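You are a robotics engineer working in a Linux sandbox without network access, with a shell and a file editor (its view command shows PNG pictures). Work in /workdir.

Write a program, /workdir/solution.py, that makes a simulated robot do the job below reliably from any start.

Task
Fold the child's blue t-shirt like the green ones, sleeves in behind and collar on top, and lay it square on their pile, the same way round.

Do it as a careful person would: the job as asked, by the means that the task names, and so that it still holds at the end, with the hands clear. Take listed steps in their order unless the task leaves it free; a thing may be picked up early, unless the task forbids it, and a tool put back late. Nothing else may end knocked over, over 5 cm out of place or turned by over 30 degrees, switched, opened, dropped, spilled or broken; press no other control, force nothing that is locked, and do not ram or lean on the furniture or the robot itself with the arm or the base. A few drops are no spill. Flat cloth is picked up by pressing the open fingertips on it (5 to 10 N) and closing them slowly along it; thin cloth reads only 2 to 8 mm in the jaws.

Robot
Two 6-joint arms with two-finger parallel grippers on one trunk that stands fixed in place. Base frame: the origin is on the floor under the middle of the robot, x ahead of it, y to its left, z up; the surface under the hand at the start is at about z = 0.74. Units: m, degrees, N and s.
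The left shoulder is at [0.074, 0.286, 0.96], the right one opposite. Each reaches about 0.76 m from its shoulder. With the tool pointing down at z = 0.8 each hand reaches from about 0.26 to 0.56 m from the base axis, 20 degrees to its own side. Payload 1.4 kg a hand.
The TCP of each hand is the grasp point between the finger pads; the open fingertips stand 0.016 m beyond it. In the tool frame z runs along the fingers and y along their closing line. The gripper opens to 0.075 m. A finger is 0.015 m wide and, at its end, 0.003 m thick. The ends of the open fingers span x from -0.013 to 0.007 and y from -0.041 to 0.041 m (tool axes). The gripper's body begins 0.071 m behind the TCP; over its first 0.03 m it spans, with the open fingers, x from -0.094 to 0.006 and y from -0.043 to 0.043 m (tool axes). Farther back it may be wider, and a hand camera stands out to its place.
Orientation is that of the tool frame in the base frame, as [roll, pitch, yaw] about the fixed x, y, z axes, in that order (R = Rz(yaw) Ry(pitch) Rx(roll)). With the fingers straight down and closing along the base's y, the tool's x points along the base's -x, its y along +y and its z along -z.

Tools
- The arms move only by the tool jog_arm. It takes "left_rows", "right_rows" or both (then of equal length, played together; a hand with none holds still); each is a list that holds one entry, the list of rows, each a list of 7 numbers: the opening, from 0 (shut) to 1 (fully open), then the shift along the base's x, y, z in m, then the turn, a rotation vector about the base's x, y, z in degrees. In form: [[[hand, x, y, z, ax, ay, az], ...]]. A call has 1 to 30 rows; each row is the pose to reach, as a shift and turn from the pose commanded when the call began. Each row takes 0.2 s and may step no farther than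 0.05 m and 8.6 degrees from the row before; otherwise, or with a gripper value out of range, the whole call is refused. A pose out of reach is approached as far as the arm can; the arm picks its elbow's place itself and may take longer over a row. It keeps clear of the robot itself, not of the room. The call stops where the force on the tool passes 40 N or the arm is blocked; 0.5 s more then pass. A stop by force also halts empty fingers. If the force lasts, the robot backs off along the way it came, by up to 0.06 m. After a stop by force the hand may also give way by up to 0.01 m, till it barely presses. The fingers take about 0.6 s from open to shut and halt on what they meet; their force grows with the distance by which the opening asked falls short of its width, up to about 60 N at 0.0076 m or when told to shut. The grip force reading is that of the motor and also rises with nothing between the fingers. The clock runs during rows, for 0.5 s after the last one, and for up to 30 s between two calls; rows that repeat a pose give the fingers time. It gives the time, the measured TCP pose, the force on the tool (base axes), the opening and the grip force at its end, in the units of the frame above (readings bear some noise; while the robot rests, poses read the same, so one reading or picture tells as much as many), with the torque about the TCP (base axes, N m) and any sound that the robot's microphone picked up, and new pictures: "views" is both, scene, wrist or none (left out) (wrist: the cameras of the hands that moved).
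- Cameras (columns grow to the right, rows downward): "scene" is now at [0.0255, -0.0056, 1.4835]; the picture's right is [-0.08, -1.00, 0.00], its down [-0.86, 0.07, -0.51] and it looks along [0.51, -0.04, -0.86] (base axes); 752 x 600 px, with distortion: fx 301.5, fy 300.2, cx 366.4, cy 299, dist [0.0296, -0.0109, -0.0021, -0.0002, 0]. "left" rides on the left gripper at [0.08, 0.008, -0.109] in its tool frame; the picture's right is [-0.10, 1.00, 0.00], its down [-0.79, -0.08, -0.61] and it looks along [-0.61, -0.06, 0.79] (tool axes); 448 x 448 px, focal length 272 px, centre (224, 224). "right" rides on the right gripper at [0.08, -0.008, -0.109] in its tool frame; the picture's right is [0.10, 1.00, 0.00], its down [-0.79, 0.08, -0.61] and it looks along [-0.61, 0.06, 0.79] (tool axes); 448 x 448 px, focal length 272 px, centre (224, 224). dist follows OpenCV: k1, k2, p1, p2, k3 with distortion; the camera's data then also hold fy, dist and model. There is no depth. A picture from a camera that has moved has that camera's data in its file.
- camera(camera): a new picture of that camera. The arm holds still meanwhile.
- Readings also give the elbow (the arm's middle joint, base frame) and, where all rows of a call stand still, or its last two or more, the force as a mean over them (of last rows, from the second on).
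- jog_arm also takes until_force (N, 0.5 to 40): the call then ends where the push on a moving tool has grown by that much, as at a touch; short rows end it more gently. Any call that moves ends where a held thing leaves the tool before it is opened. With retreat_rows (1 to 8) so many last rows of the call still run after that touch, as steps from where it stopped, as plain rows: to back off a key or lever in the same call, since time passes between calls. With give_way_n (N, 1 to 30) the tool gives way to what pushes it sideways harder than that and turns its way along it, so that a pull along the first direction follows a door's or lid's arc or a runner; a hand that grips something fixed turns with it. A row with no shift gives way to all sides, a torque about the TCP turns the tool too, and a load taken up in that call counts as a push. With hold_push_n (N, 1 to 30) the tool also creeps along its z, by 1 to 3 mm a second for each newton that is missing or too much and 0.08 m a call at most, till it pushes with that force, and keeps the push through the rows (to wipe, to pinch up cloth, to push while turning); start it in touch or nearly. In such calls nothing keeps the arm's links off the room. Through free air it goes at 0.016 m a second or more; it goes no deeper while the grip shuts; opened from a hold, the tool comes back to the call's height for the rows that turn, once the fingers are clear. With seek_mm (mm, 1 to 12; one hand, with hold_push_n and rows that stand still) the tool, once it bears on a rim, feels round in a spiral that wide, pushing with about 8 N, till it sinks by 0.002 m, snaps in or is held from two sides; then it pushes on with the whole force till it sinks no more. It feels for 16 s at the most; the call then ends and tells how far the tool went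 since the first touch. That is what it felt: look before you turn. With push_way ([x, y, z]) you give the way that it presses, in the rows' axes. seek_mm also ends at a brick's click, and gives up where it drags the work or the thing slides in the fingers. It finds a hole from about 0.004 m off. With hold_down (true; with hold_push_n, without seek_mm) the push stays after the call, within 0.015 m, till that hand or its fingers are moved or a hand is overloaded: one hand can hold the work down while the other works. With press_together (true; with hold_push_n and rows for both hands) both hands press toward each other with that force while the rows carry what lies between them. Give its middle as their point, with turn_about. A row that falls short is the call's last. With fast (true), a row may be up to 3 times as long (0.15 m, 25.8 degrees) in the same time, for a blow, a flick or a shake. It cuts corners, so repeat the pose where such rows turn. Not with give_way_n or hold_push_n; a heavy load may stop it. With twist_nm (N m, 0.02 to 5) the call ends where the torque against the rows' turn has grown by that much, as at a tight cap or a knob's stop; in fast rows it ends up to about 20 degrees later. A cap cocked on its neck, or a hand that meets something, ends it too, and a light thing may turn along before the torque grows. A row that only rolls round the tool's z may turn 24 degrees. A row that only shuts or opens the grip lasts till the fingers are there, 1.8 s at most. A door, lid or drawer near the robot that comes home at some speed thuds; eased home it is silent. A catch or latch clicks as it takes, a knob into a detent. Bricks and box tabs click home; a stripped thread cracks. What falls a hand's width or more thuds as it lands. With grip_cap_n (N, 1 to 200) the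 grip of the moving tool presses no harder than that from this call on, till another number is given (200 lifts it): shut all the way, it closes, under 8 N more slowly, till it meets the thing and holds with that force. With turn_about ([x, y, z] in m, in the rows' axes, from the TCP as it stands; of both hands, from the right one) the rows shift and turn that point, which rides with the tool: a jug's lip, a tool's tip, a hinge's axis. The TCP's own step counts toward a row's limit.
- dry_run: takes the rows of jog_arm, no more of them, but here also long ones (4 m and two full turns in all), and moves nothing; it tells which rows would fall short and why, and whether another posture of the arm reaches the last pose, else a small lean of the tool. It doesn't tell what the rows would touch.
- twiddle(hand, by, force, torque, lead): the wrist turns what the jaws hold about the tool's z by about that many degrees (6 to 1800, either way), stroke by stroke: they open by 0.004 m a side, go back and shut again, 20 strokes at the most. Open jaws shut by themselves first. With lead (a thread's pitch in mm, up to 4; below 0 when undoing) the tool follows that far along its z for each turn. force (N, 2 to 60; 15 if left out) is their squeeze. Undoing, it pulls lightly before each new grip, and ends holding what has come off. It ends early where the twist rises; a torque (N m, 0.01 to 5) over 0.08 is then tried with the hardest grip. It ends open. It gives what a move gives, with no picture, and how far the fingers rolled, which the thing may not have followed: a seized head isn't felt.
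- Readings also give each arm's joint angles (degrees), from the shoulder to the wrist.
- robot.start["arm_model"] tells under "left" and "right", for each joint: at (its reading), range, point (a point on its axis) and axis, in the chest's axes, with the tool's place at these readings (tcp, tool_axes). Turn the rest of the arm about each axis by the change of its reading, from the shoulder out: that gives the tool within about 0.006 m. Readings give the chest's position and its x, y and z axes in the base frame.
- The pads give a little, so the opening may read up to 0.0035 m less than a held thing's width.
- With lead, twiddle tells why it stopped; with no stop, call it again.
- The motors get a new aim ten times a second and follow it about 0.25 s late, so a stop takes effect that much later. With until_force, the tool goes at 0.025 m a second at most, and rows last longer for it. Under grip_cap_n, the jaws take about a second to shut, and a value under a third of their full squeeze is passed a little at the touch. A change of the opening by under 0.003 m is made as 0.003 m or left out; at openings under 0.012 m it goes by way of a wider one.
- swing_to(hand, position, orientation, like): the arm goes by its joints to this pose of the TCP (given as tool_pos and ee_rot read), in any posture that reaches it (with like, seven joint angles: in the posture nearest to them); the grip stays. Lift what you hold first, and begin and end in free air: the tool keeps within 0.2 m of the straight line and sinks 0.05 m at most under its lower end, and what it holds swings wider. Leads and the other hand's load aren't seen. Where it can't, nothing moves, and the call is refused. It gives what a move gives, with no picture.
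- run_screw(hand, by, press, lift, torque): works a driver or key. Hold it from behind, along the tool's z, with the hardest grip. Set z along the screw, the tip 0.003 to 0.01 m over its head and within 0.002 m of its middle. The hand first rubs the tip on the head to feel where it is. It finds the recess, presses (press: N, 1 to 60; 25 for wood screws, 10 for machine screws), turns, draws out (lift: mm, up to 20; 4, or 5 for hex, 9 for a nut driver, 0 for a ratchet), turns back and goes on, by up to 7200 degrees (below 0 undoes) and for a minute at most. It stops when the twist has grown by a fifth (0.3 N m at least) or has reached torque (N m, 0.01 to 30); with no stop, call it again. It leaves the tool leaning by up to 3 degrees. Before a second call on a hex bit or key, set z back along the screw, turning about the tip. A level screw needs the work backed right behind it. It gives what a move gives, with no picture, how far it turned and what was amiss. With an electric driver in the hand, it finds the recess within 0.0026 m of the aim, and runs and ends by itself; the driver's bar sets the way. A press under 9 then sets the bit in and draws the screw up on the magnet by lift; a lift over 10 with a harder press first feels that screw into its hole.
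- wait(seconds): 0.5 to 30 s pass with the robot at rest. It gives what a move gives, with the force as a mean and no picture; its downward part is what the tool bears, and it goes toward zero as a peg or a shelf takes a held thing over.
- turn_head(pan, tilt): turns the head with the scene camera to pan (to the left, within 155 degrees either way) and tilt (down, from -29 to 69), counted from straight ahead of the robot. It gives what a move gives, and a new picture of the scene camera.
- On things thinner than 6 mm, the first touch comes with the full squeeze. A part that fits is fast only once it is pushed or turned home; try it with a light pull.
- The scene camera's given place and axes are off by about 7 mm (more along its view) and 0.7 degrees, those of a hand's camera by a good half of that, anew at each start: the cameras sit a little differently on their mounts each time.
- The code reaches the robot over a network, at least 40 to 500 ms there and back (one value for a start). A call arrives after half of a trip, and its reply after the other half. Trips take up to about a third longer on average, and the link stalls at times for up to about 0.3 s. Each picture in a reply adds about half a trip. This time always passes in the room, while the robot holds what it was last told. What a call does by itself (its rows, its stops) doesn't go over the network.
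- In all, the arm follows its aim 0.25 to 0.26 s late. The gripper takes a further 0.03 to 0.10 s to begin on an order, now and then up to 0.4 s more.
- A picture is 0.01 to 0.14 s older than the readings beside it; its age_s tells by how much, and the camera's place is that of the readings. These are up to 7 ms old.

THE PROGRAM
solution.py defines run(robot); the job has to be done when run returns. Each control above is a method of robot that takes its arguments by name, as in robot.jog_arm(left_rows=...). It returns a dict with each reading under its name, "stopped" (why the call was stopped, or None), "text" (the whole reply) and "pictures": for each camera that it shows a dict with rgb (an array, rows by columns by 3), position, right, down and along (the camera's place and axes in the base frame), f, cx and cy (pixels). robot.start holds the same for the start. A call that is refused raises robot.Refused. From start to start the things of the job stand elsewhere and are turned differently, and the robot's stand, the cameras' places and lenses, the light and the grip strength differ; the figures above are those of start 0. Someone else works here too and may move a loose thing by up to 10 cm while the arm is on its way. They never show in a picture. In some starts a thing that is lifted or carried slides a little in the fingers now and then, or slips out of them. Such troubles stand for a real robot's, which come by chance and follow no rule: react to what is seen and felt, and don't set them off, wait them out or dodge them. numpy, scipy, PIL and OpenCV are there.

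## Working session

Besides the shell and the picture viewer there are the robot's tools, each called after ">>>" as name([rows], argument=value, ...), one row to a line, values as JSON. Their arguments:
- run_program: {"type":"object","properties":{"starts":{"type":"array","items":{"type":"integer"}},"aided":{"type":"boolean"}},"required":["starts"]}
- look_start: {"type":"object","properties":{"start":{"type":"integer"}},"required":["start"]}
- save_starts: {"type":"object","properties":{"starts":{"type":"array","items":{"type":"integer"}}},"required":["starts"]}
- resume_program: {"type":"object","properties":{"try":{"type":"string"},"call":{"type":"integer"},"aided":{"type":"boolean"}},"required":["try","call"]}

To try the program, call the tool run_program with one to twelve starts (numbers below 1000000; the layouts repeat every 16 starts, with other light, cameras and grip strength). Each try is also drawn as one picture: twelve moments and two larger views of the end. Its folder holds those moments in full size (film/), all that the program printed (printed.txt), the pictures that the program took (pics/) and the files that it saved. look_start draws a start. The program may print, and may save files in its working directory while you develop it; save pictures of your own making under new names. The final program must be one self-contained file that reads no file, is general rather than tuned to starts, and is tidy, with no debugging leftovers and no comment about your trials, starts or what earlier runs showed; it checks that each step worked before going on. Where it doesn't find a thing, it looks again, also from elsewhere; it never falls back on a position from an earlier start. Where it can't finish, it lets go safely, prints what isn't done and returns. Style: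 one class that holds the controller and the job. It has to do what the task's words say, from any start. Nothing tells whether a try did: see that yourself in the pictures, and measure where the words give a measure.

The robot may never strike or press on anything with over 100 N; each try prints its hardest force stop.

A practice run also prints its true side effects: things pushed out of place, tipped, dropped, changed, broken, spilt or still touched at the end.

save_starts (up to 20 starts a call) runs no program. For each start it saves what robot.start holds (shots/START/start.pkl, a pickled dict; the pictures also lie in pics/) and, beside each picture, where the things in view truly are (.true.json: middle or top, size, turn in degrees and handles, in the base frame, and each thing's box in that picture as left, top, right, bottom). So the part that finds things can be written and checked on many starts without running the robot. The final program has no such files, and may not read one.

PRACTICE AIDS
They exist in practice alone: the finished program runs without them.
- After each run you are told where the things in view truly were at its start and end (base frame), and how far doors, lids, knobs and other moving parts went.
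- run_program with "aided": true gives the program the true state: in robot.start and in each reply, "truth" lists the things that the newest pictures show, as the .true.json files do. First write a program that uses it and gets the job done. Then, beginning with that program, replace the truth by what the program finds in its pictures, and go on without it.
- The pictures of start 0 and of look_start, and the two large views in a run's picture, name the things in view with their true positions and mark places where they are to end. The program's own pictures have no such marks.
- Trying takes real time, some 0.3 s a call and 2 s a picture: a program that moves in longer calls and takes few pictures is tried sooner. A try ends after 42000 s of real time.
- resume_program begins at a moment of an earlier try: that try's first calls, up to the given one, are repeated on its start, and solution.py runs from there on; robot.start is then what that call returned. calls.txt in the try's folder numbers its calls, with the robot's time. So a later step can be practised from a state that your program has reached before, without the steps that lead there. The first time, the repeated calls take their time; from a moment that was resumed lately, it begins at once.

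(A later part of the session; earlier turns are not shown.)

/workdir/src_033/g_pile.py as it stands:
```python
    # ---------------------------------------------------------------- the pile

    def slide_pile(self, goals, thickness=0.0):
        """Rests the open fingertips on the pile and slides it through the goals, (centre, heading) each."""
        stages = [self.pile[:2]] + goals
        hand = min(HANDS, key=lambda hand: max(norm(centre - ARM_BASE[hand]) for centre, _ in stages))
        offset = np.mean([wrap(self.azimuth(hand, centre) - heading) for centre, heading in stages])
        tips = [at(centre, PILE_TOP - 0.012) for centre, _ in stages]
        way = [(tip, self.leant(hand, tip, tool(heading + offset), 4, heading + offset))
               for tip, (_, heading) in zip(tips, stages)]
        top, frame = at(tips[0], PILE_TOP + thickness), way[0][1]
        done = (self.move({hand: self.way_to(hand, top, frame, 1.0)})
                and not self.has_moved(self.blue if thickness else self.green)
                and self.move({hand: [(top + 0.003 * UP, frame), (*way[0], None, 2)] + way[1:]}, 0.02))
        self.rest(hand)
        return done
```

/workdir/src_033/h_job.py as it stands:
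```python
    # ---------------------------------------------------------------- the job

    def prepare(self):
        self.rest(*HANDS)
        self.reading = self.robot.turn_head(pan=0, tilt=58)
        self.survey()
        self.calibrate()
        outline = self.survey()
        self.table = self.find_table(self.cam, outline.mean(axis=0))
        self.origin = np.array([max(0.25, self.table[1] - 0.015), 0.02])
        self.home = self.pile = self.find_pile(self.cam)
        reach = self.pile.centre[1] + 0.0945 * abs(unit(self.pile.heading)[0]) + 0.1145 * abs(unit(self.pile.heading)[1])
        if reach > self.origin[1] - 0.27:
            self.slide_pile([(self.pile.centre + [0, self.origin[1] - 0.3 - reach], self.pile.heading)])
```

```bash
cd /workdir && cat src/e_spread.py src/f_fold.py
```

```text
    # ---------------------------------------------------------------- spreading the shirt out

    def choose_workplace(self):
        """Where the flat shirt's collar belongs: as near the middle as the table allows, its hem toward both hands."""
        for aside in np.copysign(np.arange(0, 0.37, 0.01), self.table[0]):
            self.origin, self.heading = np.array([0.29 + 0.09 * abs(aside), aside]), -78 * aside
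            self.origin[0] += max(0.02 - self.room(self.origin), 0)
            if all(self.room(self.spot(*p)) > -0.012 for p in PATTERN - [PATTERN[0, 0], 0]):
                break
        self.front = np.clip(self.origin, [0, -0.15], [1, 0.15])

    def spot(self, along, across=0.0):
        """A place on the table, counted from where the collar of the flat shirt belongs."""
        return self.origin + along * unit(self.heading) + across * unit(self.heading + 90)

    def room(self, p):
        """How far a place lies inside the table's near edge."""
        return p @ unit(self.table[0]) - self.table[1]

    def both(self, stages, splay=45, lean=0):
        """Ways for two hands from (middle, height, bearing from right to left, gap) for each stage.

        With no splay the hands head toward each other; it turns them away from the robot.
        """
        ways = {hand: [] for hand in HANDS}
        for (middle, z, line, gap), hand in itertools.product(stages, HANDS):
            tip = at(middle + SIDE[hand] * gap / 2 * unit(line), z)
            own = self.azimuth(hand, tip)
            heading = own + np.clip(wrap(line - 90 - SIDE[hand] * (90 - splay) - own), -105, 105)
            ways[hand].append((tip, self.leant(hand, tip, tool(heading, lean))))
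        return ways

    def misses_at(self, p):
        """How often a pinch near that place has missed since the shirt last hung."""
        return sum(norm(p[:2] - q) < 0.05 for q in self.missed)

    def pinching_place(self, hand, outline, corner, window=0.08):
        """A place just inside the corner, deeper after a miss, or as near to it as hand and table reach; or None."""
        misses = self.misses_at(corner[0])
        wanted = corner[0] - (0.011 + 0.012 * misses) * unit(corner[1])
        places = self.grid(wanted, 0, (window, window), 0.002).reshape(-1, 2)
        inset = -self.distance_field(outline, 0.002)(places @ [1, 1j])
        fit = ((inset > 0.003 + 0.008 * misses) & (norm(places - ARM_BASE[hand]) < REACH) & (self.room(places) > 0.012)
               & ~self.covers_pile(places, 0.03))
        return places[fit][np.argmin((norm(places - wanted) + 0.5 * inset)[fit])] if fit.any() and misses < 3 else None

    def plan_hold(self, outline, left, right):
        """Pinching poses at two corners, the way from there up to the hang, and its gap; or None."""
        places = {hand: self.pinching_place(hand, outline, corner) for hand, corner in zip(HANDS, (left, right))}
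        if any(p is None for p in places.values()):
            return None
        line = 90 + wrap(bearing(places["left"] - places["right"]) - 90)
        if abs(line - 90 + self.heading) > 115:
            return None
        options = [self.grips(hand, places[hand], outward, line - 90 - SIDE[hand] * 70)
                   for hand, (_, outward) in zip(HANDS, (left, right))]
        start, gap = (places["left"] + places["right"]) / 2, max(norm(places["left"] - places["right"]), 0.16)
        lift = self.both([(start + (self.front + [0.08, 0] - start) * share, z, line + (90 - line) * share, gap)
                          for share, z in ((0.4, 0.92), (0.8, 1.05), (1, HANG))])
        tries = 0
        for pair in sorted(itertools.product(*options), key=lambda pair: pair[0][0] + pair[1][0]):
            poses = {hand: pose for hand, (_, pose) in zip(HANDS, pair)}
            if self.clearance(poses) < 0.006 + 0.004 * tries:
                continue
            up = {hand: [(tip + 0.06 * UP, frame)] + lift[hand] for hand, (tip, frame) in poses.items()}
            if self.can_pinch(poses, up):
                return poses, up, gap
            tries += 1
            if tries == 8:
                break
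        return None

    def tighten(self, stage, gap):
        """Moves the hands apart till the cloth holds them back; gives the gap at which it is just taut."""
        while gap < 0.54:
            gap += 0.035
            if not self.carry(self.both([(*stage, gap)])):
                return None
            measured = norm(self.tip("left")[:2] - self.tip("right")[:2])
            if gap - measured > 0.006:
                return measured - 0.35 * (gap - measured) - 0.006
        return gap

    def put_down(self):
        """Lays whatever the hands still hold on the middle of the table and lets go."""
        idle = [hand for hand in HANDS if not self.holds(hand)]
        busy = [hand for hand in HANDS if hand not in idle]
        if idle:
            self.move({hand: [(self.aim[hand][0] + 0.01 * UP, self.aim[hand][1], 0.5, 3)] for hand in idle})
            self.rest(*idle)
        if len(busy) == 2:
            gap = max(0.16, norm(self.tip("left") - self.tip("right")) - 0.03)
            if min(self.tip(hand)[2] for hand in HANDS) > 0.85:
                self.move(self.both([(self.front + [0.3, 0], TABLE + 0.03, 90, gap)]))
        elif busy and self.tip(busy[0])[2] > 0.85:
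            hand = busy[0]
            stages = [at(self.front + [0.12, -0.1 * SIDE[hand]], 1.1),
                      at(self.front + [0.22, 0.18 * SIDE[hand]], TABLE + 0.03)]
            self.move({hand: [(tip, tool(self.azimuth(hand, tip))) for tip in stages]})
        if busy:
            self.let_go({hand: np.zeros(2) for hand in busy}, 0.5)

    def hang(self, poses, up, gap):
        """Hangs the shirt taut between the hands; gives their gap, or None with the hands empty."""
        misses = max(self.misses_at(tip) for tip, _ in poses.values())
        if (self.pinch(poses, min(0.5 + 0.15 * misses, 0.8), min(5 + misses, 7)) and self.carry(up)
                and (gap := self.tighten((self.front + [0.08, 0], HANG, 90), gap - 0.01))):
            self.missed = []
            return gap
        self.missed += [poses[hand][0][:2] for hand in HANDS if not self.holds(hand)]
        return self.put_down()

    def lay_away(self, gap):
        """Lowers the hanging shirt near the table's edge and draws it out, so that its near side ends on top."""
        near = max(-0.08, 0.19 - min(self.spot(0, side * gap / 2)[0] for side in (1, -1)))
        stages = [(near, HANG), (near, 1.13), (0.12 + 0.4 * near, 0.99), (0.26, 0.855), (0.365, 0.78), (0.4, TABLE + 0.018)]
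        if not self.carry(self.both([(self.spot(along), z, self.heading + 90, gap) for along, z in stages]), 0.04):
            return self.put_down()
        self.let_go({hand: 0.028 * unit(self.heading + 50 * SIDE[hand]) for hand in HANDS})
        return True

    def lay_turned(self, gap):
        """Lays the shirt down a quarter turn round, so that the hands can change over."""
        side = -1 if self.front[1] < -0.05 else 1
        (near, far), base = HANDS[::side], np.array([0.29, self.front[1]])
        stages = [(0.13, 0.08, 1.14, 35), (0.16, 0.19, 1.04, 58), (0.175, 0.11, 0.88, 68), (0.18, 0.02, TABLE + 0.022, 75)]
        if not self.carry(self.both([(base + [x, side * y], z, 90 + side * twist, gap)
                                     for x, y, z, twist in stages], 70), 0.04):
            return self.put_down()
        self.let_go({far: 0.025 * unit(-45 * side)})
        tip, frame = self.aim[near]
        end = tip[:2] + 0.12 * unit(-87 * side)
        self.move({near: [(at(end + [1.4 * max(0.035 - self.room(end), 0), 0], tip[2]), frame)]}, 0.04)
        self.let_go({near: 0.025 * unit(-115 * side)})
        return True

    def drag_in(self, outline):
        """Draws the shirt by one hand off the pile, or to where both can reach it."""
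        places = [(p - 0.03 * unit(outward), PILE_TOP, outward)
                  for p, outward in self.corners(self.outline(self.cam, PILE_TOP + 0.012)) if self.covers_pile(p, 0.01)]
        places += [(p - 0.02 * unit(outward), TABLE, outward)
                   for p, outward in self.corners(outline) if not self.covers_pile(p, 0.06)]
        for k, hand in itertools.product(self.random.permutation(len(places)), self.random.permutation(HANDS)):
            p, z, outward = places[k]
            for _, (_, frame) in self.grips(hand, p, outward, self.azimuth(hand, p))[:1]:
                pose = {hand: (at(p, z), frame)}
                up = {hand: [(at(p, z + 0.1), frame), (at(self.front + [0.12, 0], 1.1), tool(-40 * SIDE[hand]))]}
                if self.room(p) > 0.012 and self.can_pinch(pose, up):
                    if self.pinch(pose, 0.6) and self.move(up):
                        self.missed = []
                    return self.put_down()
        return None

    def draw_near(self, outline, pair):
        """Draws in those of the two corners that lie a little out of reach; tells whether it tried."""
        poses, ways, ends = {}, {}, {}
        for hand, corner in zip(HANDS, pair):
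            beyond, out = norm(corner[0] - ARM_BASE[hand]) - REACH, self.azimuth(hand, corner[0])
            ends[hand] = corner[0] - max(beyond, 0) * unit(out)
            if (p := self.pinching_place(hand, outline, corner, 0.2)) is None:
                return False
            for _, (tip, frame) in self.grips(hand, p, out + 90, out)[:int(beyond > 0.028)]:
                poses[hand] = (tip, frame)
                ways[hand] = [(tip + 0.015 * UP, frame), (tip + at(-(beyond + 0.01) * unit(out), 0.015), frame)]
        if not poses or not self.can_pinch(poses, ways):
            return False
        if self.pinch(poses, 0.4):
            self.move(ways, 0.025)
        self.put_down()
        self.released = ends
        return True

    def turn_over(self, outline, state):
        """Hangs the shirt from its best two corners and lays it down again; gives the new state.

        That is "laid" when it was laid from its hem with the back up, "turned" when the hands have to change over,
        "near" when its hem was only drawn into reach. A "tangled" shirt is taken by other corners than before.
        """
        if self.covers_pile(outline, -0.02).any():
            return self.drag_in(outline)

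        def holds():
            if state in ("laid", "turned", "near") and (corners := self.corners(outline)):
                places = [self.released[OTHER[hand] if state == "turned" else hand] for hand in HANDS]
                pair = [min(corners, key=lambda corner: norm(corner[0] - p)) for p in places]
                if all(norm(corner[0] - p) < 0.07 for corner, p in zip(pair, places)):
                    yield 1.0, pair
            for (hem, pair), way in itertools.product(self.holds_to_try(outline, state == "tangled")[:8], (1, -1)):
                yield hem, sorted(pair, key=lambda corner: -way * corner[0][1])

        for hem, pair in holds():
            if hem > 0.5 and state != "near" and self.draw_near(outline, pair):
                return "near"
            if plan := self.plan_hold(outline, *pair):
                break
        else:
            return self.drag_in(outline)
        if not (gap := self.hang(*plan)):
            return None
        if hem < 0.3 or not 0.2 < gap < 0.33:
            self.lay_away(gap)
        elif self.shows_print(self.look()):
            return "turned" if self.lay_turned(gap) else None
        elif self.lay_away(gap):
            return "laid"
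        return None

    # ---------------------------------------------------------------- folding

    def farthest(self, outline, neck, heading, way, reach):
        """The outline's point on the table that lies farthest that way; all as (along, across) from the neck."""
        local = (outline - neck) @ axes(heading)
        local = local[(self.room(outline) > 0.015) & (local[:, 0] > reach[0]) & (local[:, 0] < reach[1])]
        return local[np.argmax(local @ way)] if len(local) else np.zeros(2)

    def fold_over(self, p, q, heading, ease):
        """Pinches the cloth's edge at p, or as near as can be reached, and turns it over to q.

        At the top of its arc the hand gives the cloth so much ease toward the collar.
        """
        hands = sorted(HANDS, key=lambda hand: max(norm(p - ARM_BASE[hand]), norm(q - ARM_BASE[hand])))
        rise = 0.055 + 0.15 * norm(q - p)
        for back, hand in itertools.product(np.arange(0, 0.07, 0.005), hands):
            start = p - back * unit(heading)
            for cost, (tip, frame) in self.grips(hand, start, heading + 90, heading)[:1]:
                arc = [at(start + (q - p) * share - ease * height * unit(heading), TABLE + 0.014 + rise * height)
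                       for share, height in ((0.05, 0.2), (0.3, 0.65), (0.6, 1), (0.85, 0.7), (1, 0.35), (1, 0))]
                level = tool(bearing(frame[:2, 1]) - 90)
                way = {hand: [(point, self.leant(hand, point, level)) for point in arc]}
                if cost < 60 and self.can_pinch({hand: (tip, frame)}, way):
                    if self.pinch({hand: (tip, frame)}) and self.carry(way, 0.035):
                        self.let_go({hand: 0.032 * (q - p) / norm(q - p)})
                        return True
                    return self.put_down()
        return None

    def flap(self, outline, neck, heading, side, sleeve):
        """Where to pinch a sleeve or a hem corner, and where to lay it, as (along, across) from the neck."""
        if sleeve:
            p = self.farthest(outline, neck, heading, [-0.35, side], (0.03, 0.2)) + [0.005, -0.008 * side]
            line = SLEEVE_FOLD + 0.12 * max(0.222 - side * p[1], 0)
            return p, np.array([p[0] - 0.035, 2 * line * side - p[1]])
        p = self.farthest(outline, neck, heading, [0.6, side], (0.33, 0.5)) - [0.014, 0.005 * side]
        return p, np.array([p[0], (2 * HEM_FOLD - 0.143) * side])

    def fold_sides(self, outline, neck, heading):
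        """Folds each hem corner and sleeve over the back; gives the outline of the strip, or None."""
        for side, sleeve in itertools.product((1, -1), (False, True)):
            for miss in range(3):
                p, q = self.flap(outline, neck, heading, side, sleeve)
                if side * p[1] < 0.105:
                    break
                p = p - [0, 0.006 * miss * side]
                done = self.fold_over(neck + axes(heading) @ p, neck + axes(heading) @ q, heading, 0 if sleeve else 0.015)
                before, outline = outline, self.survey()
                if outline is None or not done and norm(outline.mean(axis=0) - before.mean(axis=0)) > 0.025:
                    return None
                if done and side * self.flap(outline, neck, heading, side, sleeve)[0][1] < side * p[1] - 0.015:
                    break
            else:
                return None
        _, length, width = self.extent(outline, self.rectangle(outline)[1])
        return outline if length > 0.38 and width < FOLDED[1] + 0.04 else None

    def turned_in(self, hand, heading, inward, lean):
        """Heading and lean of a hand turned inward by that angle; it goes back first where its wrist can't turn so far."""
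        way = heading - inward * SIDE[hand]
        return (way + 180, -lean / 2) if SIDE[hand] * self.heading < -10 else (way, lean)

    def facing(self, middle, z, heading, gap, inward, lean=28):
        """Poses of two hands that hold the ends of an edge."""
        poses = {}
        for hand in HANDS:
            tip = at(middle + SIDE[hand] * gap / 2 * unit(heading + 90), z)
            poses[hand] = (tip, self.leant(hand, tip, tool(*self.turned_in(hand, heading, inward, lean))))
        return poses

    @staticmethod
    def chain(stages):
        return {hand: [stage[hand] for stage in stages] for hand in HANDS}

    def corner_poses(self, middle, heading, gap, inward):
        """Pinching poses of two hands that face each other, leant till there is room between them."""
        return max((self.facing(middle, TABLE, heading, gap, inward, lean) for lean in range(28, 43, 2)),
                   key=lambda poses: min(self.clearance(poses), 0.014))

    def near_edge(self, outline, heading, slope, inset):
        """The middle and width of the outline a little way in from its two near corners."""
        local = self.resample(outline, 600) @ axes(heading)
        along = np.mean([local[np.argmax(local @ [-slope, side]), 0] for side in (1, -1)]) + inset
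        across = local[np.abs(local[:, 0] - along) < 0.003, 1]
        return axes(heading) @ [along, (across.min() + across.max()) / 2], np.ptp(across)

    def fold_collar(self, outline, miss):
        """Turns the collar half of the strip over onto the hem half; gives its heading, or None."""
        middle, heading, _, _ = self.rectangle(outline)
        heading = self.heading + wrap(heading - self.heading, 180)
        along, across = axes(heading).T
        neck = middle + along * ((outline - middle) @ along).min()
        reach = (outline - neck) @ along
        hem = self.extent(outline[reach > reach.max() - 0.08], heading)[0] + 0.04 * along
        start, width = self.near_edge(outline, heading, 0.7, 0.007 + 0.005 * miss)
        gap = width - 0.026 - 0.006 * miss
        end = hem + (OVERLAP - (start - neck) @ along) * along
        back = np.clip(max(norm(end + SIDE[hand] * gap / 2 * across - ARM_BASE[hand]) for hand in HANDS) - 0.7, 0, 0.05)
        poses, gap = self.corner_poses(start, heading, gap, 115), gap + 0.012
        rise = self.chain([self.facing(start + ahead * along, TABLE + z, heading, gap, inward, 32) for ahead, z, inward
                           in ((-back, 0.02, 115), (0.015 - back, 0.04, 105), (0.05 - back, 0.1, 95), (0.11 - back, 0.15, 90))])
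        if not (self.pinch(poses, 0.55 + 0.08 * miss, 4 + miss) and self.carry(rise, 0.04)):
            return self.put_down()
        if (seen := self.outline(self.look())) is not None:
            end -= along * np.clip(np.percentile(reach, 96) - np.percentile((seen - neck) @ along, 96), 0, 0.06 + back)
        fall = self.chain([self.facing(end - short * along, TABLE + z, heading, gap, inward) for short, z, inward
                           in ((0.18, 0.165, 90), (0.08, 0.12, 85), (0.015, 0.06, 80), (0, 0.035, 80))])
        if not self.carry(fall, 0.035):
            return self.put_down()
        self.let_go({hand: 0.022 * along + 0.008 * SIDE[hand] * across for hand in HANDS}, 0.3)
        return heading

    def measure(self, outline, heading):
        """The folded shirt's place near that heading, with its length and width."""
        heading += wrap(self.rectangle(outline)[1] - heading, 90)
        centre, *size = self.extent(outline, heading)
        return Place(centre, heading), np.array(size)

    def flaw(self, outline, heading, z):
        """Under 1 if the shirt is a smooth, square packet of the green ones' size with its print in the middle on top."""
        centre, found, *size = self.rectangle(outline)
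        bulk = np.array(size if abs(wrap(found - heading, 180)) < 45 else size[::-1])
        if bulk.min() < 0.12:
            return np.inf
        (_, heading), size = self.measure(outline, heading)
        local = (outline - centre) @ axes(heading)
        sticking_out = max(-local[:, 0].min() - bulk[0] / 2, np.abs(local[:, 1]).max() - bulk[1] / 2)
        empty = 1 - cv2.contourArea(outline.astype(np.float32)) / np.ptp(local, axis=0).prod()
        view = self.top_view(self.cam, centre, heading, bulk - 0.03, z + 0.025)
        blue, cells = self.blue({"rgb": view}), self.grid(0, 0, bulk - 0.03, 0.002)
        plain = cv2.erode(np.float32(blue), np.ones((9, 9))) * (np.abs(cells[..., 0] + 0.005) < bulk[0] / 2 - 0.055)
        if np.count_nonzero(~blue) < 300 or not plain.any():
            return np.inf
        fine, coarse = (cv2.GaussianBlur(np.log(view.sum(axis=2) + 1) * plain, (0, 0), sigma)[plain > 0]
                        / cv2.GaussianBlur(plain, (0, 0), sigma)[plain > 0] for sigma in (1.5, 6))
        return max(np.abs((bulk + size) / 2 + [0.01, 0.005] - FOLDED).max() / 0.02, sticking_out / 0.014, empty / 0.2,
                   abs(cells[~blue][:, 1].mean()) / 0.018, np.abs(fine - coarse).mean() / 0.032)

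    def fold(self, outline, neck, heading):
        """Folds the flat shirt; gives the packet's heading, or None."""
        outline = self.fold_sides(outline, neck, heading)
        for miss in range(4):
            if outline is None or self.rectangle(outline)[2] < 0.38:
                break
            if (heading := self.fold_collar(outline, miss)) is not None:
                return heading
            outline = self.survey()
        return None
```

```bash
cd /workdir && cat src/g_pile.py src/h_job.py src/z_run.py; cat dev/hdr.py dev/v2.py dev/mk2.py dev/devtools.py
```

```text
    # ---------------------------------------------------------------- the pile

    def sight_pile(self, expected):
        """Looks for the pile. An arm that hides a part of it is swung away for a second picture, which fills the gap."""
        self.survey()
        place = expected or self.find_pile(self.cam)
        for hand in HANDS:
            if place and place.centre[0] < 0.32 and SIDE[hand] * place.centre[1] > 0.42:
                tip = at(ARM_BASE[hand] + 0.62 * unit(-35 * SIDE[hand]), 0.98)
                self.move({hand: [(tip, tool(-35 * SIDE[hand], 50))]})
                cloth = (self.green(self.cam) | self.blue(self.cam))[..., None]
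                self.cam = dict(self.cam, rgb=np.where(cloth, self.cam["rgb"], self.look()["rgb"]))
                self.rest(hand)
        return self.find_pile(self.cam, expected) or expected

    def watch_pile(self):
        """Finds the pile. Where someone else has moved it, its home moves along."""
        found = self.sight_pile(self.pile)
        shift, twist = found.centre - self.pile.centre, wrap(found.heading - self.pile.heading)
        if norm(shift) > 0.03:
            self.home = Place(self.home.centre + shift, self.home.heading + twist)
        self.pile = found

    def covers_pile(self, points, margin=0.0):
        """Which points lie over the pile."""
        return (np.abs((points - self.pile.centre) @ axes(self.pile.heading)) < FOLDED / 2 + margin).all(axis=-1)

    def route(self, goal, outline):
        """Places, a short step apart, that take the pile to the goal: on the table, in reach and clear of the outline.

        The pile turns only while it slides, so a turn on the spot becomes a small detour.
        """
        start = np.r_[self.pile.centre, self.pile.heading]
        end = np.r_[goal.centre, start[2] + wrap(goal.heading - start[2])]
        least = min(0.006 * abs(end[2] - start[2]), 0.2)
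        span = max(norm(end[:2] - start[:2]), least, 0.01)
        bends = (start + end) / 2 + self.random.uniform(-1, 1, (1500, 1, 3)) * [0.5, 0.5, 80] * span
        bends[0] = (start + end) / 2
        share = np.linspace(0, 1, math.ceil(span / 0.08) + 1)[1:, None]
        paths = np.concatenate([start + (bends - start) * share, bends + (end - bends) * share], axis=1)
        centres = paths[..., :2]
        reach = np.minimum(*(norm(centres - ARM_BASE[hand]) for hand in HANDS))
        trouble = np.maximum.reduce([min(0.1, self.room(goal.centre)) - self.room(centres), reach - 0.63, 0.24 - reach])
        if outline is not None:
            local = (self.resample(outline, 60) - centres[:, :, None]) @ [1, 1j] * np.exp(-1j * np.radians(paths[..., 2:]))
            gaps = np.maximum(np.abs(local.real) - FOLDED[0] / 2, np.abs(local.imag) - FOLDED[1] / 2)
            trouble = np.maximum(trouble, 0.3 * (0.04 - gaps.min(axis=2)))
        legs = np.array([bends[:, 0] - start, end - bends[:, 0]])
        length = norm(legs * [1, 1, 0.002]).sum(axis=0) + 2 * np.maximum(least - norm(legs[..., :2]).sum(axis=0), 0)
        return [Place(p[:2], p[2]) for p in paths[np.argmin(length + 30 * np.maximum(trouble, 0).sum(axis=1))]]

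    def sliding_way(self, hand, stages, spot, twist):
        """Poses of a hand that presses on a spot of the pile and leads it through the stages, as far as it can."""
        way, spot = [], (spot - self.pile.centre) @ axes(self.pile.heading)
        for before, (centre, heading) in zip(stages[:1] + stages, stages):
            lead = 0.02 * (centre - before.centre) / max(norm(centre - before.centre), 0.01)
            place = at(centre + axes(heading) @ spot + lead, PILE_TOP)
            heading += twist + np.clip(heading - stages[0].heading, -7, 7)
            frame = self.leant(hand, place, tool(heading), 4, heading)
            hand_low = (HAND_BALLS[2:, :3] - FINGERTIP) @ frame[2] - HAND_BALLS[2:, 3]
            if self.slack(hand, place, frame) < 1 or hand_low.min() < 0 or self.clearance({hand: (place, frame)}) < 0:
                break
            way.append((self.pressed(hand, place, 10), frame))
        return way

    def slide_pile(self, goal):
        """Slides the bare pile under the open fingertips as far as one hand can; gives where it should be.

        A firm press near its middle, one finger behind the other, keeps the shirts from shifting on each other.
        """
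        stages, options = [self.pile] + self.route(goal, self.outline(self.cam)), []
        for hand, twist, nearer in itertools.product(HANDS, range(-180, 180, 15), (0, 0.02, 0.04)):
            spot = self.pile.centre - nearer * unit(self.azimuth(hand, self.pile.centre))
            if len(way := self.sliding_way(hand, stages, spot, twist)) > 1:
                awkward = np.mean([abs(wrap(bearing(b[1][:, 1]) - bearing(b[0] - a[0]), 180))
                                   + 0.5 * abs(self.joints(hand, *b)[0][5]) for a, b in zip(way, way[1:])])
                options.append((awkward / 200 + 20 * nearer - 2 * len(way) / len(stages), hand, spot, way))
        if not options:
            return None
        _, hand, spot, way = min(options, key=lambda option: option[0])
        top, frame, (end, last) = at(spot, PILE_TOP), way[0][1], way[-1]
        if not self.move({hand: self.way_to(hand, top, frame, 1.0)}) or self.has_moved(self.green):
            return None
        self.move({hand: [(self.pressed(hand, top, 0), frame, None, 2), (*way[0], None, 4)] + way[1:]
                   + [(end, last, None, 2), (at(end, top[2] + 0.04), last)]}, 0.018)
        return stages[len(way) - 1]

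    @staticmethod
    def plan_push(start, goal, style):
        """The push in that style which takes the pile nearest to the goal."""
        shift, wanted, most = goal.centre - start.centre, wrap(goal.heading - start.heading), style.slant
        face = round(wrap(bearing(shift) - start.heading - wanted / 2) / 90)
        slant, length = wrap(bearing(shift) - start.heading - 90 * face), max(norm(shift), 0.001)
        twist = np.clip(np.clip(0.8 * wanted, 2 * (slant - most), 2 * (slant + most)), wanted - 14, wanted + 14)
        twist = np.clip(twist, -230 * length, 230 * length)
        depth, span, lever = FOLDED[face % 2] / 2, FOLDED[1 - face % 2] / 2 - 0.05, 0.012 * math.radians(twist) / length
        aside = np.clip(-depth * math.tan(math.radians(np.clip(slant - twist / 2, -most, most))) - lever, -span, span)
        way = start.heading + 90 * face - math.degrees(math.atan((aside + lever) / depth))
        arc = shift @ unit(way + twist / 2) / np.sinc(twist / 360)
        return Push([Place(start.centre + arc * share * np.sinc(twist * share / 360) * unit(way + twist * share / 2),
                           start.heading + twist * share) for share in np.linspace(0, 1, 7)], face % 4, aside, style)

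    def pushing_way(self, places, face, aside, style):
        """A hand, its way there and its poses with the open fingertips at the lowest shirt's edge; or None."""
        z = TABLE + 0.012 + 0.002 * min(len(self.jammed), 3)
        for hand in HANDS:
            poses = []
            for (centre, heading), back in zip(places[:1] + places + places[-1:], [0.035] + [0] * len(places) + [0.03]):
                inward = heading + 90 * face
                tip = at(centre + axes(inward) @ [-FOLDED[face % 2] / 2 - 0.005 - back, aside], z)
                frame = self.leant(hand, tip, tool(inward + style.facing, style.lean), 2, inward + style.facing)
                if self.slack(hand, tip, frame) < 0 or frame[:2, 2] @ unit(inward) < (-0.3 if style.facing else 0.5):
                    break
                poses.append((tip, frame))
            else:
                over = self.way_to(hand, poses[0][0] + 0.05 * UP, poses[0][1], 1.0)
                if self.is_free({hand: over + poses}):
                    return hand, over, poses
        return None

    def push_pile(self, goal):
        """Makes the first of one or two pushes that take the loaded pile to the goal; gives where it should be."""
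        def cost(pushes):
            end = pushes[-1].places[-1]
            rooms = [self.room(place.centre) for push in pushes for place in push.places]
            return (max(norm(end.centre - goal.centre) / 0.015, abs(wrap(end.heading - goal.heading)) / 15, 1)
                    + 50 * max(min(rooms[0], 0.09) - min(rooms), 0)
                    + sum(push.style.cost + self.jammed.count(push.face)
                          + 2 * norm(push.places[-1].centre - push.places[0].centre) for push in pushes))

        plans = [[self.plan_push(self.pile, goal, style)] for style in PUSH_STYLES]
        for first, second in list(itertools.product(PUSH_STYLES, repeat=2)) * 1000:
            x, y, twist = self.random.uniform(-1, 1, 3) * [0.25, 0.25, 70]
            push = self.plan_push(self.pile, Place((self.pile.centre + goal.centre) / 2 + [x, y], self.pile.heading + twist), first)
            if norm(push.places[-1].centre - self.pile.centre) > 0.025:
                plans.append([push, self.plan_push(push.places[-1], goal, second)])
        for pushes in sorted(plans, key=cost)[:800]:
            if all(self.pushing_way(*push) for push in pushes):
                hand, over, (*poses, (end, frame)) = self.pushing_way(*pushes[0])
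                if not self.move({hand: over}) or self.has_moved(self.blue):
                    return None
                if not self.move({hand: poses}, until_force=30):
                    self.jammed.append(pushes[0].face)
                    end, frame = self.aim[hand][0] + end - poses[-1][0], self.aim[hand][1]
                reached = np.argmin([norm(tip - self.aim[hand][0]) for tip, _ in poses[1:]])
                self.move({hand: [(end, frame), (end + 0.09 * UP, frame)]}, 0.025)
                return pushes[0].places[reached]
        return None

    def bring_pile(self, goal, miss):
        """Moves the pile toward goal() till miss() is under 1, looking after each move; tells whether it came near."""
        self.watch_pile()
        for _ in range(8):
            if miss() < 1:
                break
            expected = self.push_pile(goal()) if self.is_loaded(self.cam, self.pile) else self.slide_pile(goal())
            if expected:
                self.pile = self.sight_pile(expected)
            else:
                self.watch_pile()
        return miss() < 1.6

    def park_pile(self):
        """Takes the pile out of the room that the shirt needs."""
        side = np.sign(self.origin[1] if abs(self.origin[1]) > 0.05 else self.pile.centre[1])

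        def miss():
            along, across = (self.pile.centre - self.origin) @ axes(self.heading)
            half = np.abs(axes(self.pile.heading - self.heading)) @ FOLDED / 2
            return min(0.28 + half[1] - side * across, 0.13 + along + half[0]) / 0.02

        def goal():
            centre = self.spot((self.pile.centre - self.origin) @ unit(self.heading), 0.39 * side)
            room = self.room(centre)
            return Place(centre + unit(self.heading) * np.clip(2 * (np.clip(room, 0.13, 0.55) - room), -0.4, 0.15),
                         self.heading)

        return self.bring_pile(goal, miss)

    def fetch_pile(self, packet, length):
        """Slides the pile to just in front of the folded shirt, the same way round."""
        goal = Place(packet.centre - unit(packet.heading) * (length / 2 + FOLDED[0] / 2 + 0.04), packet.heading)

        def miss():
            ahead, aside = (self.pile.centre - goal.centre) @ axes(goal.heading)
            return max(ahead / 0.012, -ahead / 0.025, abs(aside) / 0.03, abs(wrap(self.pile.heading - goal.heading)) / 10)

        return self.room(goal.centre) > 0.03 and self.bring_pile(lambda: goal, miss)

    def return_pile(self):
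        """Brings the pile back to where it lay at first."""
        return self.bring_pile(lambda: self.home, lambda: max(norm(self.pile.centre - self.home.centre) / 0.027,
                                                              abs(wrap(self.pile.heading - self.home.heading)) / 18))

    def draw_on(self, outline, packet, miss):
        """Takes the folded shirt by the corners of its fold and draws it over the pile; tells whether it held."""
        along, across = axes(packet.heading).T
        start, width = self.near_edge(outline, packet.heading, 1, 0.008 + 0.005 * miss)
        poses, gap = self.corner_poses(start, packet.heading, width - 0.04, 90), width - 0.036
        ahead, heading = unit(self.pile.heading), self.pile.heading
        end = self.pile.centre + axes(heading) @ ((start - packet.centre) @ axes(packet.heading) + [0.004, 0])
        way = self.chain([self.facing(middle, z, heading, gap, 90) for middle, z, heading in (
            (start, TABLE + 0.03, packet.heading), (start - 0.04 * along, PILE_TOP + 0.075, packet.heading),
            (end + 0.17 * ahead, PILE_TOP + 0.135, heading), (end + 0.11 * ahead, PILE_TOP + 0.13, heading),
            (end + 0.05 * ahead, PILE_TOP + 0.09, heading), (end + 0.003 * ahead, PILE_TOP + 0.035, heading),
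            (end, PILE_TOP + 0.012, heading))])
        if not (self.pinch(poses, 0.7, 4) and self.carry(way, 0.027)):
            return self.put_down()
        self.let_go({hand: 0.02 * SIDE[hand] * across - 0.005 * ahead for hand in HANDS}, 0.45)
        return True

    def stack(self, heading):
        """Gets the folded shirt onto the pile; tells whether it was drawn on."""
        for miss in range(3):
            if (outline := self.survey(TABLE + 0.012)) is None or self.covers_pile(outline, -0.02).any():
                return False
            packet, size = self.measure(outline, heading)
            if size.max() > 0.28 or abs(packet.heading - self.heading) > 22 or not self.fetch_pile(packet, size[0]):
                return False
            if (outline := self.survey(TABLE + 0.012)) is None:
                return False
            seen = self.measure(outline, heading)[0]
            drawn = norm(seen.centre - packet.centre) < 0.015 and self.draw_on(outline, seen, miss)
            self.survey()
            if drawn:
                found = self.find_pile(self.cam, self.pile)
                if found and norm(found.centre - self.pile.centre) > 0.015:
                    self.pile = found
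                return True
        return False

    def misplacement(self):
        """Under 1 if the shirt lies square on the pile, edge over edge."""
        outlines = [self.outline(self.cam, PILE_TOP + z) for z in (0.006, 0.02)]
        if outlines[0] is None:
            return np.inf
        local = (np.array(outlines) - self.pile.centre) @ axes(self.pile.heading)
        edges = np.c_[local.max(axis=1), -local.min(axis=1)].min(axis=0) - np.tile(FOLDED / 2, 2)
        askew = abs(self.measure(outlines[0], self.pile.heading)[0].heading - self.pile.heading)
        return max(edges.max() / 0.017, -edges.min() / 0.027, askew / 8)

    # ---------------------------------------------------------------- the job

    def look_around(self):
        """Turns the head till the shirt and the pile are in view; tells whether they are."""
        self.rest(*HANDS)
        for pan, tilt in VIEWS:
            self.reading = self.robot.turn_head(pan=pan, tilt=tilt)
            if self.survey() is not None and (self.pile or self.find_pile(self.cam)):
                return True
        return False

    def prepare(self):
        """Finds the shirt, the pile and the table; tells whether all are there."""
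        if not self.look_around():
            return False
        self.calibrate()
        self.home = self.pile = self.sight_pile(None)
        if (outline := self.survey()) is None or not self.pile:
            return False
        self.table = self.find_table(self.cam, outline.mean(axis=0))
        self.choose_workplace()
        return True

    def spread(self):
        """Hangs and lays the shirt till it lies flat, back up and collar near; gives outline, neck and heading."""
        state, refused = None, 0
        for turns_left in range(TURNS, -1, -1):
            self.park_pile()
            if (outline := self.survey()) is None:
                break
            if state == "laid" and not self.shows_print(self.cam):
                neck, heading, flaw = self.fit_flat(outline)
                if flaw < 1 + 0.15 * refused:
                    return outline, neck, heading
                refused += 1
                state = "tangled" if refused % 3 == 0 else "laid" if flaw < 3 else None
            if turns_left:
                state = self.turn_over(outline, state)
        return None

    def attempt(self, allowed):
        """Spreads, folds and stacks the shirt, as long as its flaw is allowed; gives that flaw, or None if it broke off."""
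        if not (flat := self.spread()) or (heading := self.fold(*flat)) is None:
            return None
        outline = self.survey(TABLE + 0.018)
        if outline is None or self.flaw(outline, heading, TABLE) > 1.25 * allowed or not self.stack(heading):
            return None
        if (outline := self.outline(self.cam, PILE_TOP + 0.012)) is None:
            return None
        flaw = max(self.misplacement(), self.flaw(outline, self.pile.heading, PILE_TOP))
        if flaw <= allowed:
            self.return_pile()
            flaw = max(flaw, 0.8 * self.misplacement())
        return flaw if flaw <= allowed else None

    def work(self):
        """Does the job; gives what is left undone."""
        if not self.prepare():
            return ["the blue shirt, the green pile or their table was not found"]
        undone = ["the shirt does not lie folded on the pile"]
        for allowed in ALLOWED_FLAWS:
            last = self.reading["t"] > PATIENCE
            if (flaw := self.attempt(np.inf if last else allowed)) is not None:
                undone = [] if flaw <= 1 else ["the shirt does not lie neat and square on the pile"]
            if flaw is not None or last or not self.look_around():
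                break
        return undone + ([] if self.return_pile() else ["the pile is not back in its place"])

    def run(self):
        """Does the job, ends with the hands empty and clear, and prints what isn't done."""
        try:
            undone = self.work()
        except self.robot.Refused as refusal:
            undone = [f"the job was broken off, as the robot refused a call: {refusal}"]
            self.aim = {hand: self.pose(hand) for hand in HANDS}
            self.put_down()
        self.rest(*HANDS)
        for line in undone:
            print("Not done:", line)


def run(robot):
    ShirtFolder(robot).run()
import traceback
class J(ShirtFolder):
    def plan_hold(j,O,a,b):
        r=super().plan_hold(O,a,b); K=getattr(j.robot,'K',np.zeros((5,3))); print('   plan',a[0],b[0],bool(r),[int(np.argmin(norm(K[:,:2]-c[0]))) for c in (a,b)],[round(float(norm(K[:,:2]-c[0]).min()),3) for c in (a,b)]); return r
    def calibrate(j):
        super().calibrate(); print('CAL',j.camera_error*1000,j.joint_error)
    def show_hand(j,h):
        r=super().show_hand(h); j.__dict__.setdefault('background',{})[h]=r; return r
    def choose_workplace(j):
        super().choose_workplace(); print('TABLE',j.table,j.origin,j.heading)
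        for h,r in j.background.items(): print('RES',h,np.array([norm(project(j.cam,t+f@pt)-px) for po,pt,px in r for t,f in[j.converted(h,po,1)]]).round(1))
def logged(name,args=False):
    f=getattr(ShirtFolder,name)
    def g(j,*a):
        r=f(j,*a); print(name.upper(),[x for x in a if not callable(x) and (not isinstance(x,np.ndarray) or x.size<4)] if args else '',r if not isinstance(r,np.ndarray) else r.shape); return r
    setattr(J,name,g)
for n in('turn_over','fit_flat','fold_sides','fold_collar','flaw','misplacement','attempt','stack','draw_on','fetch_pile','return_pile','sight_pile','drag_in','draw_near'): logged(n)
for n in('fold_over','push_pile','slide_pile'): logged(n,True)
import traceback
class J(ShirtFolder):
    def plan_hold(j,O,a,b):
        r=super().plan_hold(O,a,b); K=getattr(j.robot,'K',np.zeros((5,3))); print('   plan',a[0],b[0],bool(r),[int(np.argmin(norm(K[:,:2]-c[0]))) for c in (a,b)],[round(float(norm(K[:,:2]-c[0]).min()),3) for c in (a,b)]); return r
    def calibrate(j):
        super().calibrate(); print('CAL',j.camera_error*1000,j.joint_error)
    def show_hand(j,h):
        r=super().show_hand(h); j.__dict__.setdefault('background',{})[h]=r; return r
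    def choose_workplace(j):
        super().choose_workplace(); print('TABLE',j.table,j.origin,j.heading)
        for h,r in j.background.items(): print('RES',h,np.array([norm(project(j.cam,t+f@pt)-px) for po,pt,px in r for t,f in[j.converted(h,po,1)]]).round(1))
def logged(name,args=False):
    f=getattr(ShirtFolder,name)
    def g(j,*a):
        r=f(j,*a); print(name.upper(),[x for x in a if not callable(x) and (not isinstance(x,np.ndarray) or x.size<4)] if args else '',r if not isinstance(r,np.ndarray) else r.shape); return r
    setattr(J,name,g)
for n in('turn_over','fit_flat','fold_sides','fold_collar','flaw','misplacement','attempt','stack','draw_on','fetch_pile','return_pile','sight_pile','drag_in','draw_near'): logged(n)
for n in('fold_over','push_pile','slide_pile'): logged(n,True)
def run(robot):
    global PATIENCE
    PATIENCE=560; j=begin(robot,J)
    try: j.run(); print('END',j.pile,j.home); j.misplacement(); snap(j,'end')
    except Exception: print(traceback.format_exc())
"""mk2.py EXPERIMENT [TRY CALL]: builds solution.py from src + devtools + experiment"""
import sys,glob,pickle,os,numpy as np
src=''.join(open(f).read() for f in sorted(glob.glob('/workdir/src/[a-y]_*.py'))); head=''
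if len(sys.argv)>2:
    tr,call=sys.argv[2:4]; D=f'/workdir/runs/{tr}/'
    t=[float(l.split()[1]) for l in open(D+'calls.txt') if l.split()[0]==call][0]
    if os.path.exists(D+'state.pkl'):
        S=[]; f=open(D+'state.pkl','rb')
        while f.peek(1): S.append(pickle.load(f))
        ts=max(s[0] for s in S if s[0]<=t+0.06); d=[s for s in S if s[0]==ts][-1][1]
    else:
        st=min((eval(l) for l in open(D+'state.txt')),key=lambda s:abs(s['t']-t)); ts=st['t']
        d=dict(aim={h:tuple(map(np.array,v)) for h,v in st['cmd'].items()},opening=st['open'],camera_error=np.array(st['fix']),tip_offset={h:np.array(v) for h,v in st['off'].items()})
    print('resume',t,ts); head=f'STATE={pickle.dumps(d).hex()!r}\n'
open('/workdir/solution.py','w').write(head+src+open('/workdir/dev/devtools.py').read()+open('/workdir/dev/'+sys.argv[1]).read())

import time, pickle, sys
np.set_printoptions(precision=3,suppress=True,linewidth=160)
def print(*a,**k):
    with open('log.txt','a') as f: f.write(re.sub(r'np.float64\((-?\d+\.\d{1,3})\d*\)',r'\1',' '.join(map(str,a))).replace('array','')+'\n')
class Tap:
    """logs calls, keeps pictures and state"""
    def __init__(s,robot): s.r=robot; s.start=robot.start; s.Refused=robot.Refused; s.n=0; s.t0=time.time(); s.job=None; s.tag=''
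    def who(s):
        f=sys._getframe(2); names=[]
        while f and len(names)<2:
            if f.f_code.co_name not in('move','carry','survey','<dictcomp>','look','photo'): names.append(f.f_code.co_name)
            f=f.f_back
        return names
    def jog_arm(s,**k):
        rep=s.r.jog_arm(**k); j=s.job; j.reading=rep
        o=f"{'<'.join(s.who())} t={rep['t']:.1f} w={time.time()-s.t0:.0f}"+(f" STOP={rep['stopped']}" if rep['stopped'] else '')
        for h in HANDS:
            if h+'_rows' in k: o+=f" |{h[0]} {j.tip(h)} e{np.round(1000*(j.tip(h)-j.aim[h][0])).astype(int)} F{np.round(rep[h+'_force']).astype(int)} w{rep[h+'_gripper_width']*1000:.1f}"
        print(o)
        for l in rep['text'].split('\n'):
            if not l.startswith(('t:','left_','right_','chest','head pan','left joints','right joints','truth','stopped')): print('     >',l[:200])
        s.dump(rep['t']); return rep
    def dump(s,t):
        d={k:(tuple(v) if isinstance(v,Place) else v) for k,v in vars(s.job).items() if k not in('robot','reading','cam','background') and not callable(v)}
        with open('state.pkl','ab') as f: pickle.dump((t,d),f)
    def camera(s,camera):
        rep=s.r.camera(camera=camera); j=s.job; s.n+=1; c=rep['pictures'][camera]
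        if s.who()[0] in('show_hand',): return rep
        if s.who()[0]=='has_moved' and not j.__dict__.get('keep'): return rep
        if camera=='scene' and hasattr(j,'corrected'): c=j.corrected(c,j.camera_error)
        tr=rep.get('truth',[]); tr=tr['things'] if isinstance(tr,dict) else tr
        pickle.dump(dict(c,truth=tr,tips={h:j.tip(h) for h in HANDS},Rs={h:j.pose(h)[1] for h in HANDS},open=dict(j.opening),table=j.table,pile=j.pile and tuple(j.pile),origin=j.origin),open(f'p{s.n:03d}_{camera}_{s.tag or s.who()[0]}.pkl','wb')); s.tag=''
        s.truth=tr
        for t in tr:
            if 'blue' in t['name']: s.K=np.array(t['own_corners']+[t['neck']]); s.blue=t; print(f'   pic{s.n} truth',s.K.tolist(),t['lies_open'],t['top_z'],[(u['centre'][:2],u['yaw']+90) for u in sorted([u for u in tr if 'green' in u['name']],key=lambda u:-u['centre'][2])])
        s.dump(j.reading['t']); return rep
    def dry_run(s,**k):
        try: rep=s.r.dry_run(**k)
        except s.Refused as e: print('     dry refused',e); raise
        if 'every row' not in rep['text']: print('     dry',rep['text'][:130])
        return rep
    def __getattr__(s,k): return getattr(s.r,k)
def begin(robot,cls):
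    tap=Tap(robot); j=tap.job=cls(tap)
    if 'STATE' in globals(): vars(j).update(pickle.loads(bytes.fromhex(STATE)))
    for k in('pile','home'):
        if getattr(j,k): setattr(j,k,Place(*getattr(j,k)[:2]))
    return j
def snap(j,tag,cam='scene'):
    j.robot.tag=tag; c=j.robot.camera(cam)['pictures'][cam]
    return j.corrected(c,j.camera_error) if cam=='scene' else c
def check(j,ways,tag=''):
    rows=j.rows(ways); print('   check',tag,len(rows),'clear',round(min(j.clearance(r) for r in rows),3),'slack',[round(min(j.slack(h,*r[h][:2]) for r in rows)) for h in ways])
```

```bash
cd /workdir && cat dev/ed.py dev/lib.py dev/pushes.py dev/laid.py dev/flatparts.py dev/turns.py; ls runs | sed 's/_start.*//' | sort | uniq -c | tr '\n' ' '
```

```text
def sub(f,a,b):
    f='/workdir/src/'+f; s=open(f).read(); assert s.count(a)==1,(f,a,s.count(a)); open(f,'w').write(s.replace(a,b))
def between(f,a,b,new):
    f='/workdir/src/'+f; s=open(f).read(); i=s.index(a); k=s.index(b,i) if b else len(s); open(f,'w').write(s[:i]+new+s[k:])
import sys,glob,pickle,numpy as np,cv2
sys.path.insert(0,'/workdir/dev'); import viz
exec(''.join(open(f).read() for f in sorted(glob.glob('/workdir/src/[a-y]_*.py'))))
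np.set_printoptions(precision=3,suppress=True,linewidth=160)
class R_: start=pickle.load(open('/workdir/shots/0/start.pkl','rb'))
j=ShirtFolder(R_)
import __main__; __main__.Pile=namedtuple("Pile","centre heading length width"); __main__.Place=Place
def load(f): return pickle.load(open(f,'rb'))
"""true motion of the loaded pile per push, from the blue truth"""
import sys,glob,re,ast; exec(open('/workdir/dev/lib.py').read())
def rigid(A,B):
    a,b=A[:,:2]@[1,1j],B[:,:2]@[1,1j]; r=((b-b.mean())*(a-a.mean()).conj()).sum(); r/=abs(r); return r,b.mean()-r*a.mean(),np.abs(b-b.mean()-r*(a-a.mean())).max()
def place(l):
    m=re.findall(r'centre=\(\[\s*(\S+?)\s*,\s*(\S+?)\s*\]\), heading=(\S+?)\)',l); return [(np.array([float(a),float(b)]),float(c)) for a,b,c in m]
for run in sys.argv[1:]:
  for d in sorted(glob.glob(f'/workdir/runs/{run}_*')):
    L=open(d+'/log.txt').read().split('\n'); K=None; pend=None; tips=[]; G=None
    for l in L:
        if m:=re.match(r'\s+pic(\d+) truth (\[\[.*?\]\]) \S+ \S+ (.*)',l):
            K1=np.array(ast.literal_eval(m[2])); G1=ast.literal_eval(m[3])
            if pend is not None and 'K' not in pend: pend['K']=(K,K1,G,G1,m[1])
            K,G=K1,G1
        elif l.startswith('push_pile<'):
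            m=re.search(r'\|(\w) \[(.*?)\].*F\[(.*?)\]',l); tips.append((m[1],np.array(m[2].split(),float),'STOP' in l))
        elif l.startswith('PUSH_PILE'):
            P=place(l)
            if len(P)==2: pend=dict(exp=P[1],tips=tips[-3:],start=seen)
            tips=[]
        elif l.startswith('SIGHT_PILE'):
            seen=place(l)[0]
            if pend and 'K' in pend:
                K0,K1,G0,G1,n=pend['K']; r,t,res=rigid(K0,K1); s,h=pend['start']; tw=np.degrees(np.angle(r))
                if G1: e=complex(*G1[0][0]); h1=G1[0][1]; s0=(e-t)/r; h0=h1-tw
                elif G0: s0=complex(*G0[0][0]); h0=G0[0][1]; e=r*s0+t; h1=h0+tw
                else: s0=complex(*s); h0=h; e=r*s0+t; h1=h+tw
                print(d[-12:],n,'T' if G0 or G1 else '?','start err',np.round([(s[0]-s0.real)*1e3,(s[1]-s0.imag)*1e3,wrap(h-h0)]).astype(int),'| plan',np.round([*(pend['exp'][0]-s)*1e3,wrap(pend['exp'][1]-h)]).astype(int),'true',np.round([(e-s0).real*1e3,(e-s0).imag*1e3,tw]).astype(int),'| seen err',np.round([(seen[0][0]-e.real)*1e3,(seen[0][1]-e.imag)*1e3,wrap(seen[1]-h1)]).astype(int),'res',round(res*1e3),pend['tips'][1][0],'STOP'*any(t[2] for t in pend['tips']))
                pend=None
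"""laid.py RUN [starts]: pictures after 'laid'"""
import sys,glob,re; exec(open('/workdir/dev/lib.py').read()); ims=[]
for d in sorted(glob.glob(f'/workdir/runs/{sys.argv[1]}_*')):
    if len(sys.argv)>2 and d.split('start')[-1] not in sys.argv[2:]: continue
    n=None
    for l in open(d+'/log.txt'):
        if m:=re.match(r'\s+pic(\d+)',l): n=int(m[1])
        if l.startswith('FIT_FLAT'):
            for f in glob.glob(f'{d}/p{n:03d}_*'):
                im=viz.show(f,'top',300); cv2.putText(im,re.findall(r'\d+\.\d+',l)[-1][:4],(3,290),0,.7,(255,0,0),2); ims.append(im)
print(len(ims)); viz.sheet(ims[:36],6,'/workdir/tmp/r.png')
import sys,glob,re,textwrap; exec(open('/workdir/dev/lib.py').read()); ims=[]
s=open('/workdir/src/d_fit.py').read(); s=textwrap.dedent(s[s.index('    def fit_flat'):]).replace('return neck, heading, max(','return (').replace('def fit_flat','def parts'); exec(s)
for a in sys.argv[1:]:
    r,st,n=a.split('_')
    for f in glob.glob(f'/workdir/runs/{r}_start{st}/p{int(n):03d}*'):
        c=j.cam=load(f); j.origin=c['origin']; j.heading=-78*c['origin'][1]; p=np.array(parts(j,j.outline(c)),float)
        im=viz.show(f,'top',440,zoom=0.62); cv2.putText(im,' '.join('%.1f'%x for x in p),(3,430),0,.6,(255,0,0),2); ims.append(im)
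viz.sheet(ims,4,'/workdir/tmp/r.png')
"""turns.py RUN starts: one line a turn"""
import sys,glob,re,ast; import numpy as np
for d in sorted(glob.glob(f'/workdir/runs/{sys.argv[1]}_*')):
    if len(sys.argv)>2 and d.split('start')[-1] not in sys.argv[2:]: continue
    print('==',d[-12:]); o=''; nf=0; op=0; T=''
    for l in open(d+'/log.txt'):
        if m:=re.match(r'\s+plan (\[.*?\]) (\[.*?\]) (\w+) (\[.*?\]) (\[.*\])',l):
            if m[3]=='True': o+=f" x{nf} {np.round(np.array((m[1][1:-1]+' '+m[2][1:-1]).split(),float)*100).astype(int).tolist()} "+''.join('hhssn'[k] for k in ast.literal_eval(m[4]))+str([round(x*100) for x in ast.literal_eval(m[5])])
            else: nf+=1
        if m:=re.match(r'\s+pic(\d+) truth \[\[.*?\]\] (\S+)',l):
            if not o: o=f'p{m[1]} open {m[2]}'; 
        if m:=re.match(r'(\w+)<(\w+) t=(\S+)',l):
            W=[float(x) for x in re.findall(r' w(\d+\.\d)',l)]; T=m[3]
            if m[1] in('pinch','hang','drag_in') and max(W)<12: o+=f' {m[1][0]}{m[2][:6] if m[2] not in ("hang","turn_over") else ""}{W}'
            if m[1] in('lay_away','lay_turned'): o+=' '+m[1][4:]
            if m[1] in('slide_pile','push_pile') and m[1] not in o: o+=' '+m[1]
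            if 'STOP' in l: o+=' STOP'
        if l.startswith('FIT_FLAT'): o+=' ['+re.findall(r'\d+\.\d+',l)[-1][:4]+']'
        if l.startswith(('TURN_OVER','ATTEMPT')): print(T,o.replace(', ',','),'->',*l.split()[l[0]=='T':]); o=''; nf=0
      1 003       6 004       6 005       6 006      12 007       2 008       1 009       1 010       1 011       1 012       1 013       1 014       1 015       1 016       1 017       1 018       1 019       1 020       1 021       1 022       1 023       1 024       1 025       1 026       1 027       1 028       1 029       1 030       1 031       1 032      12 033      12 034      12 035       1 036       6 037       2 038      12 039      12 040       1 041      12 042       8 043       3 044       3 045      12 046       1 047       1 048       1 049       1 050       8 051      12 052       4 053 
```

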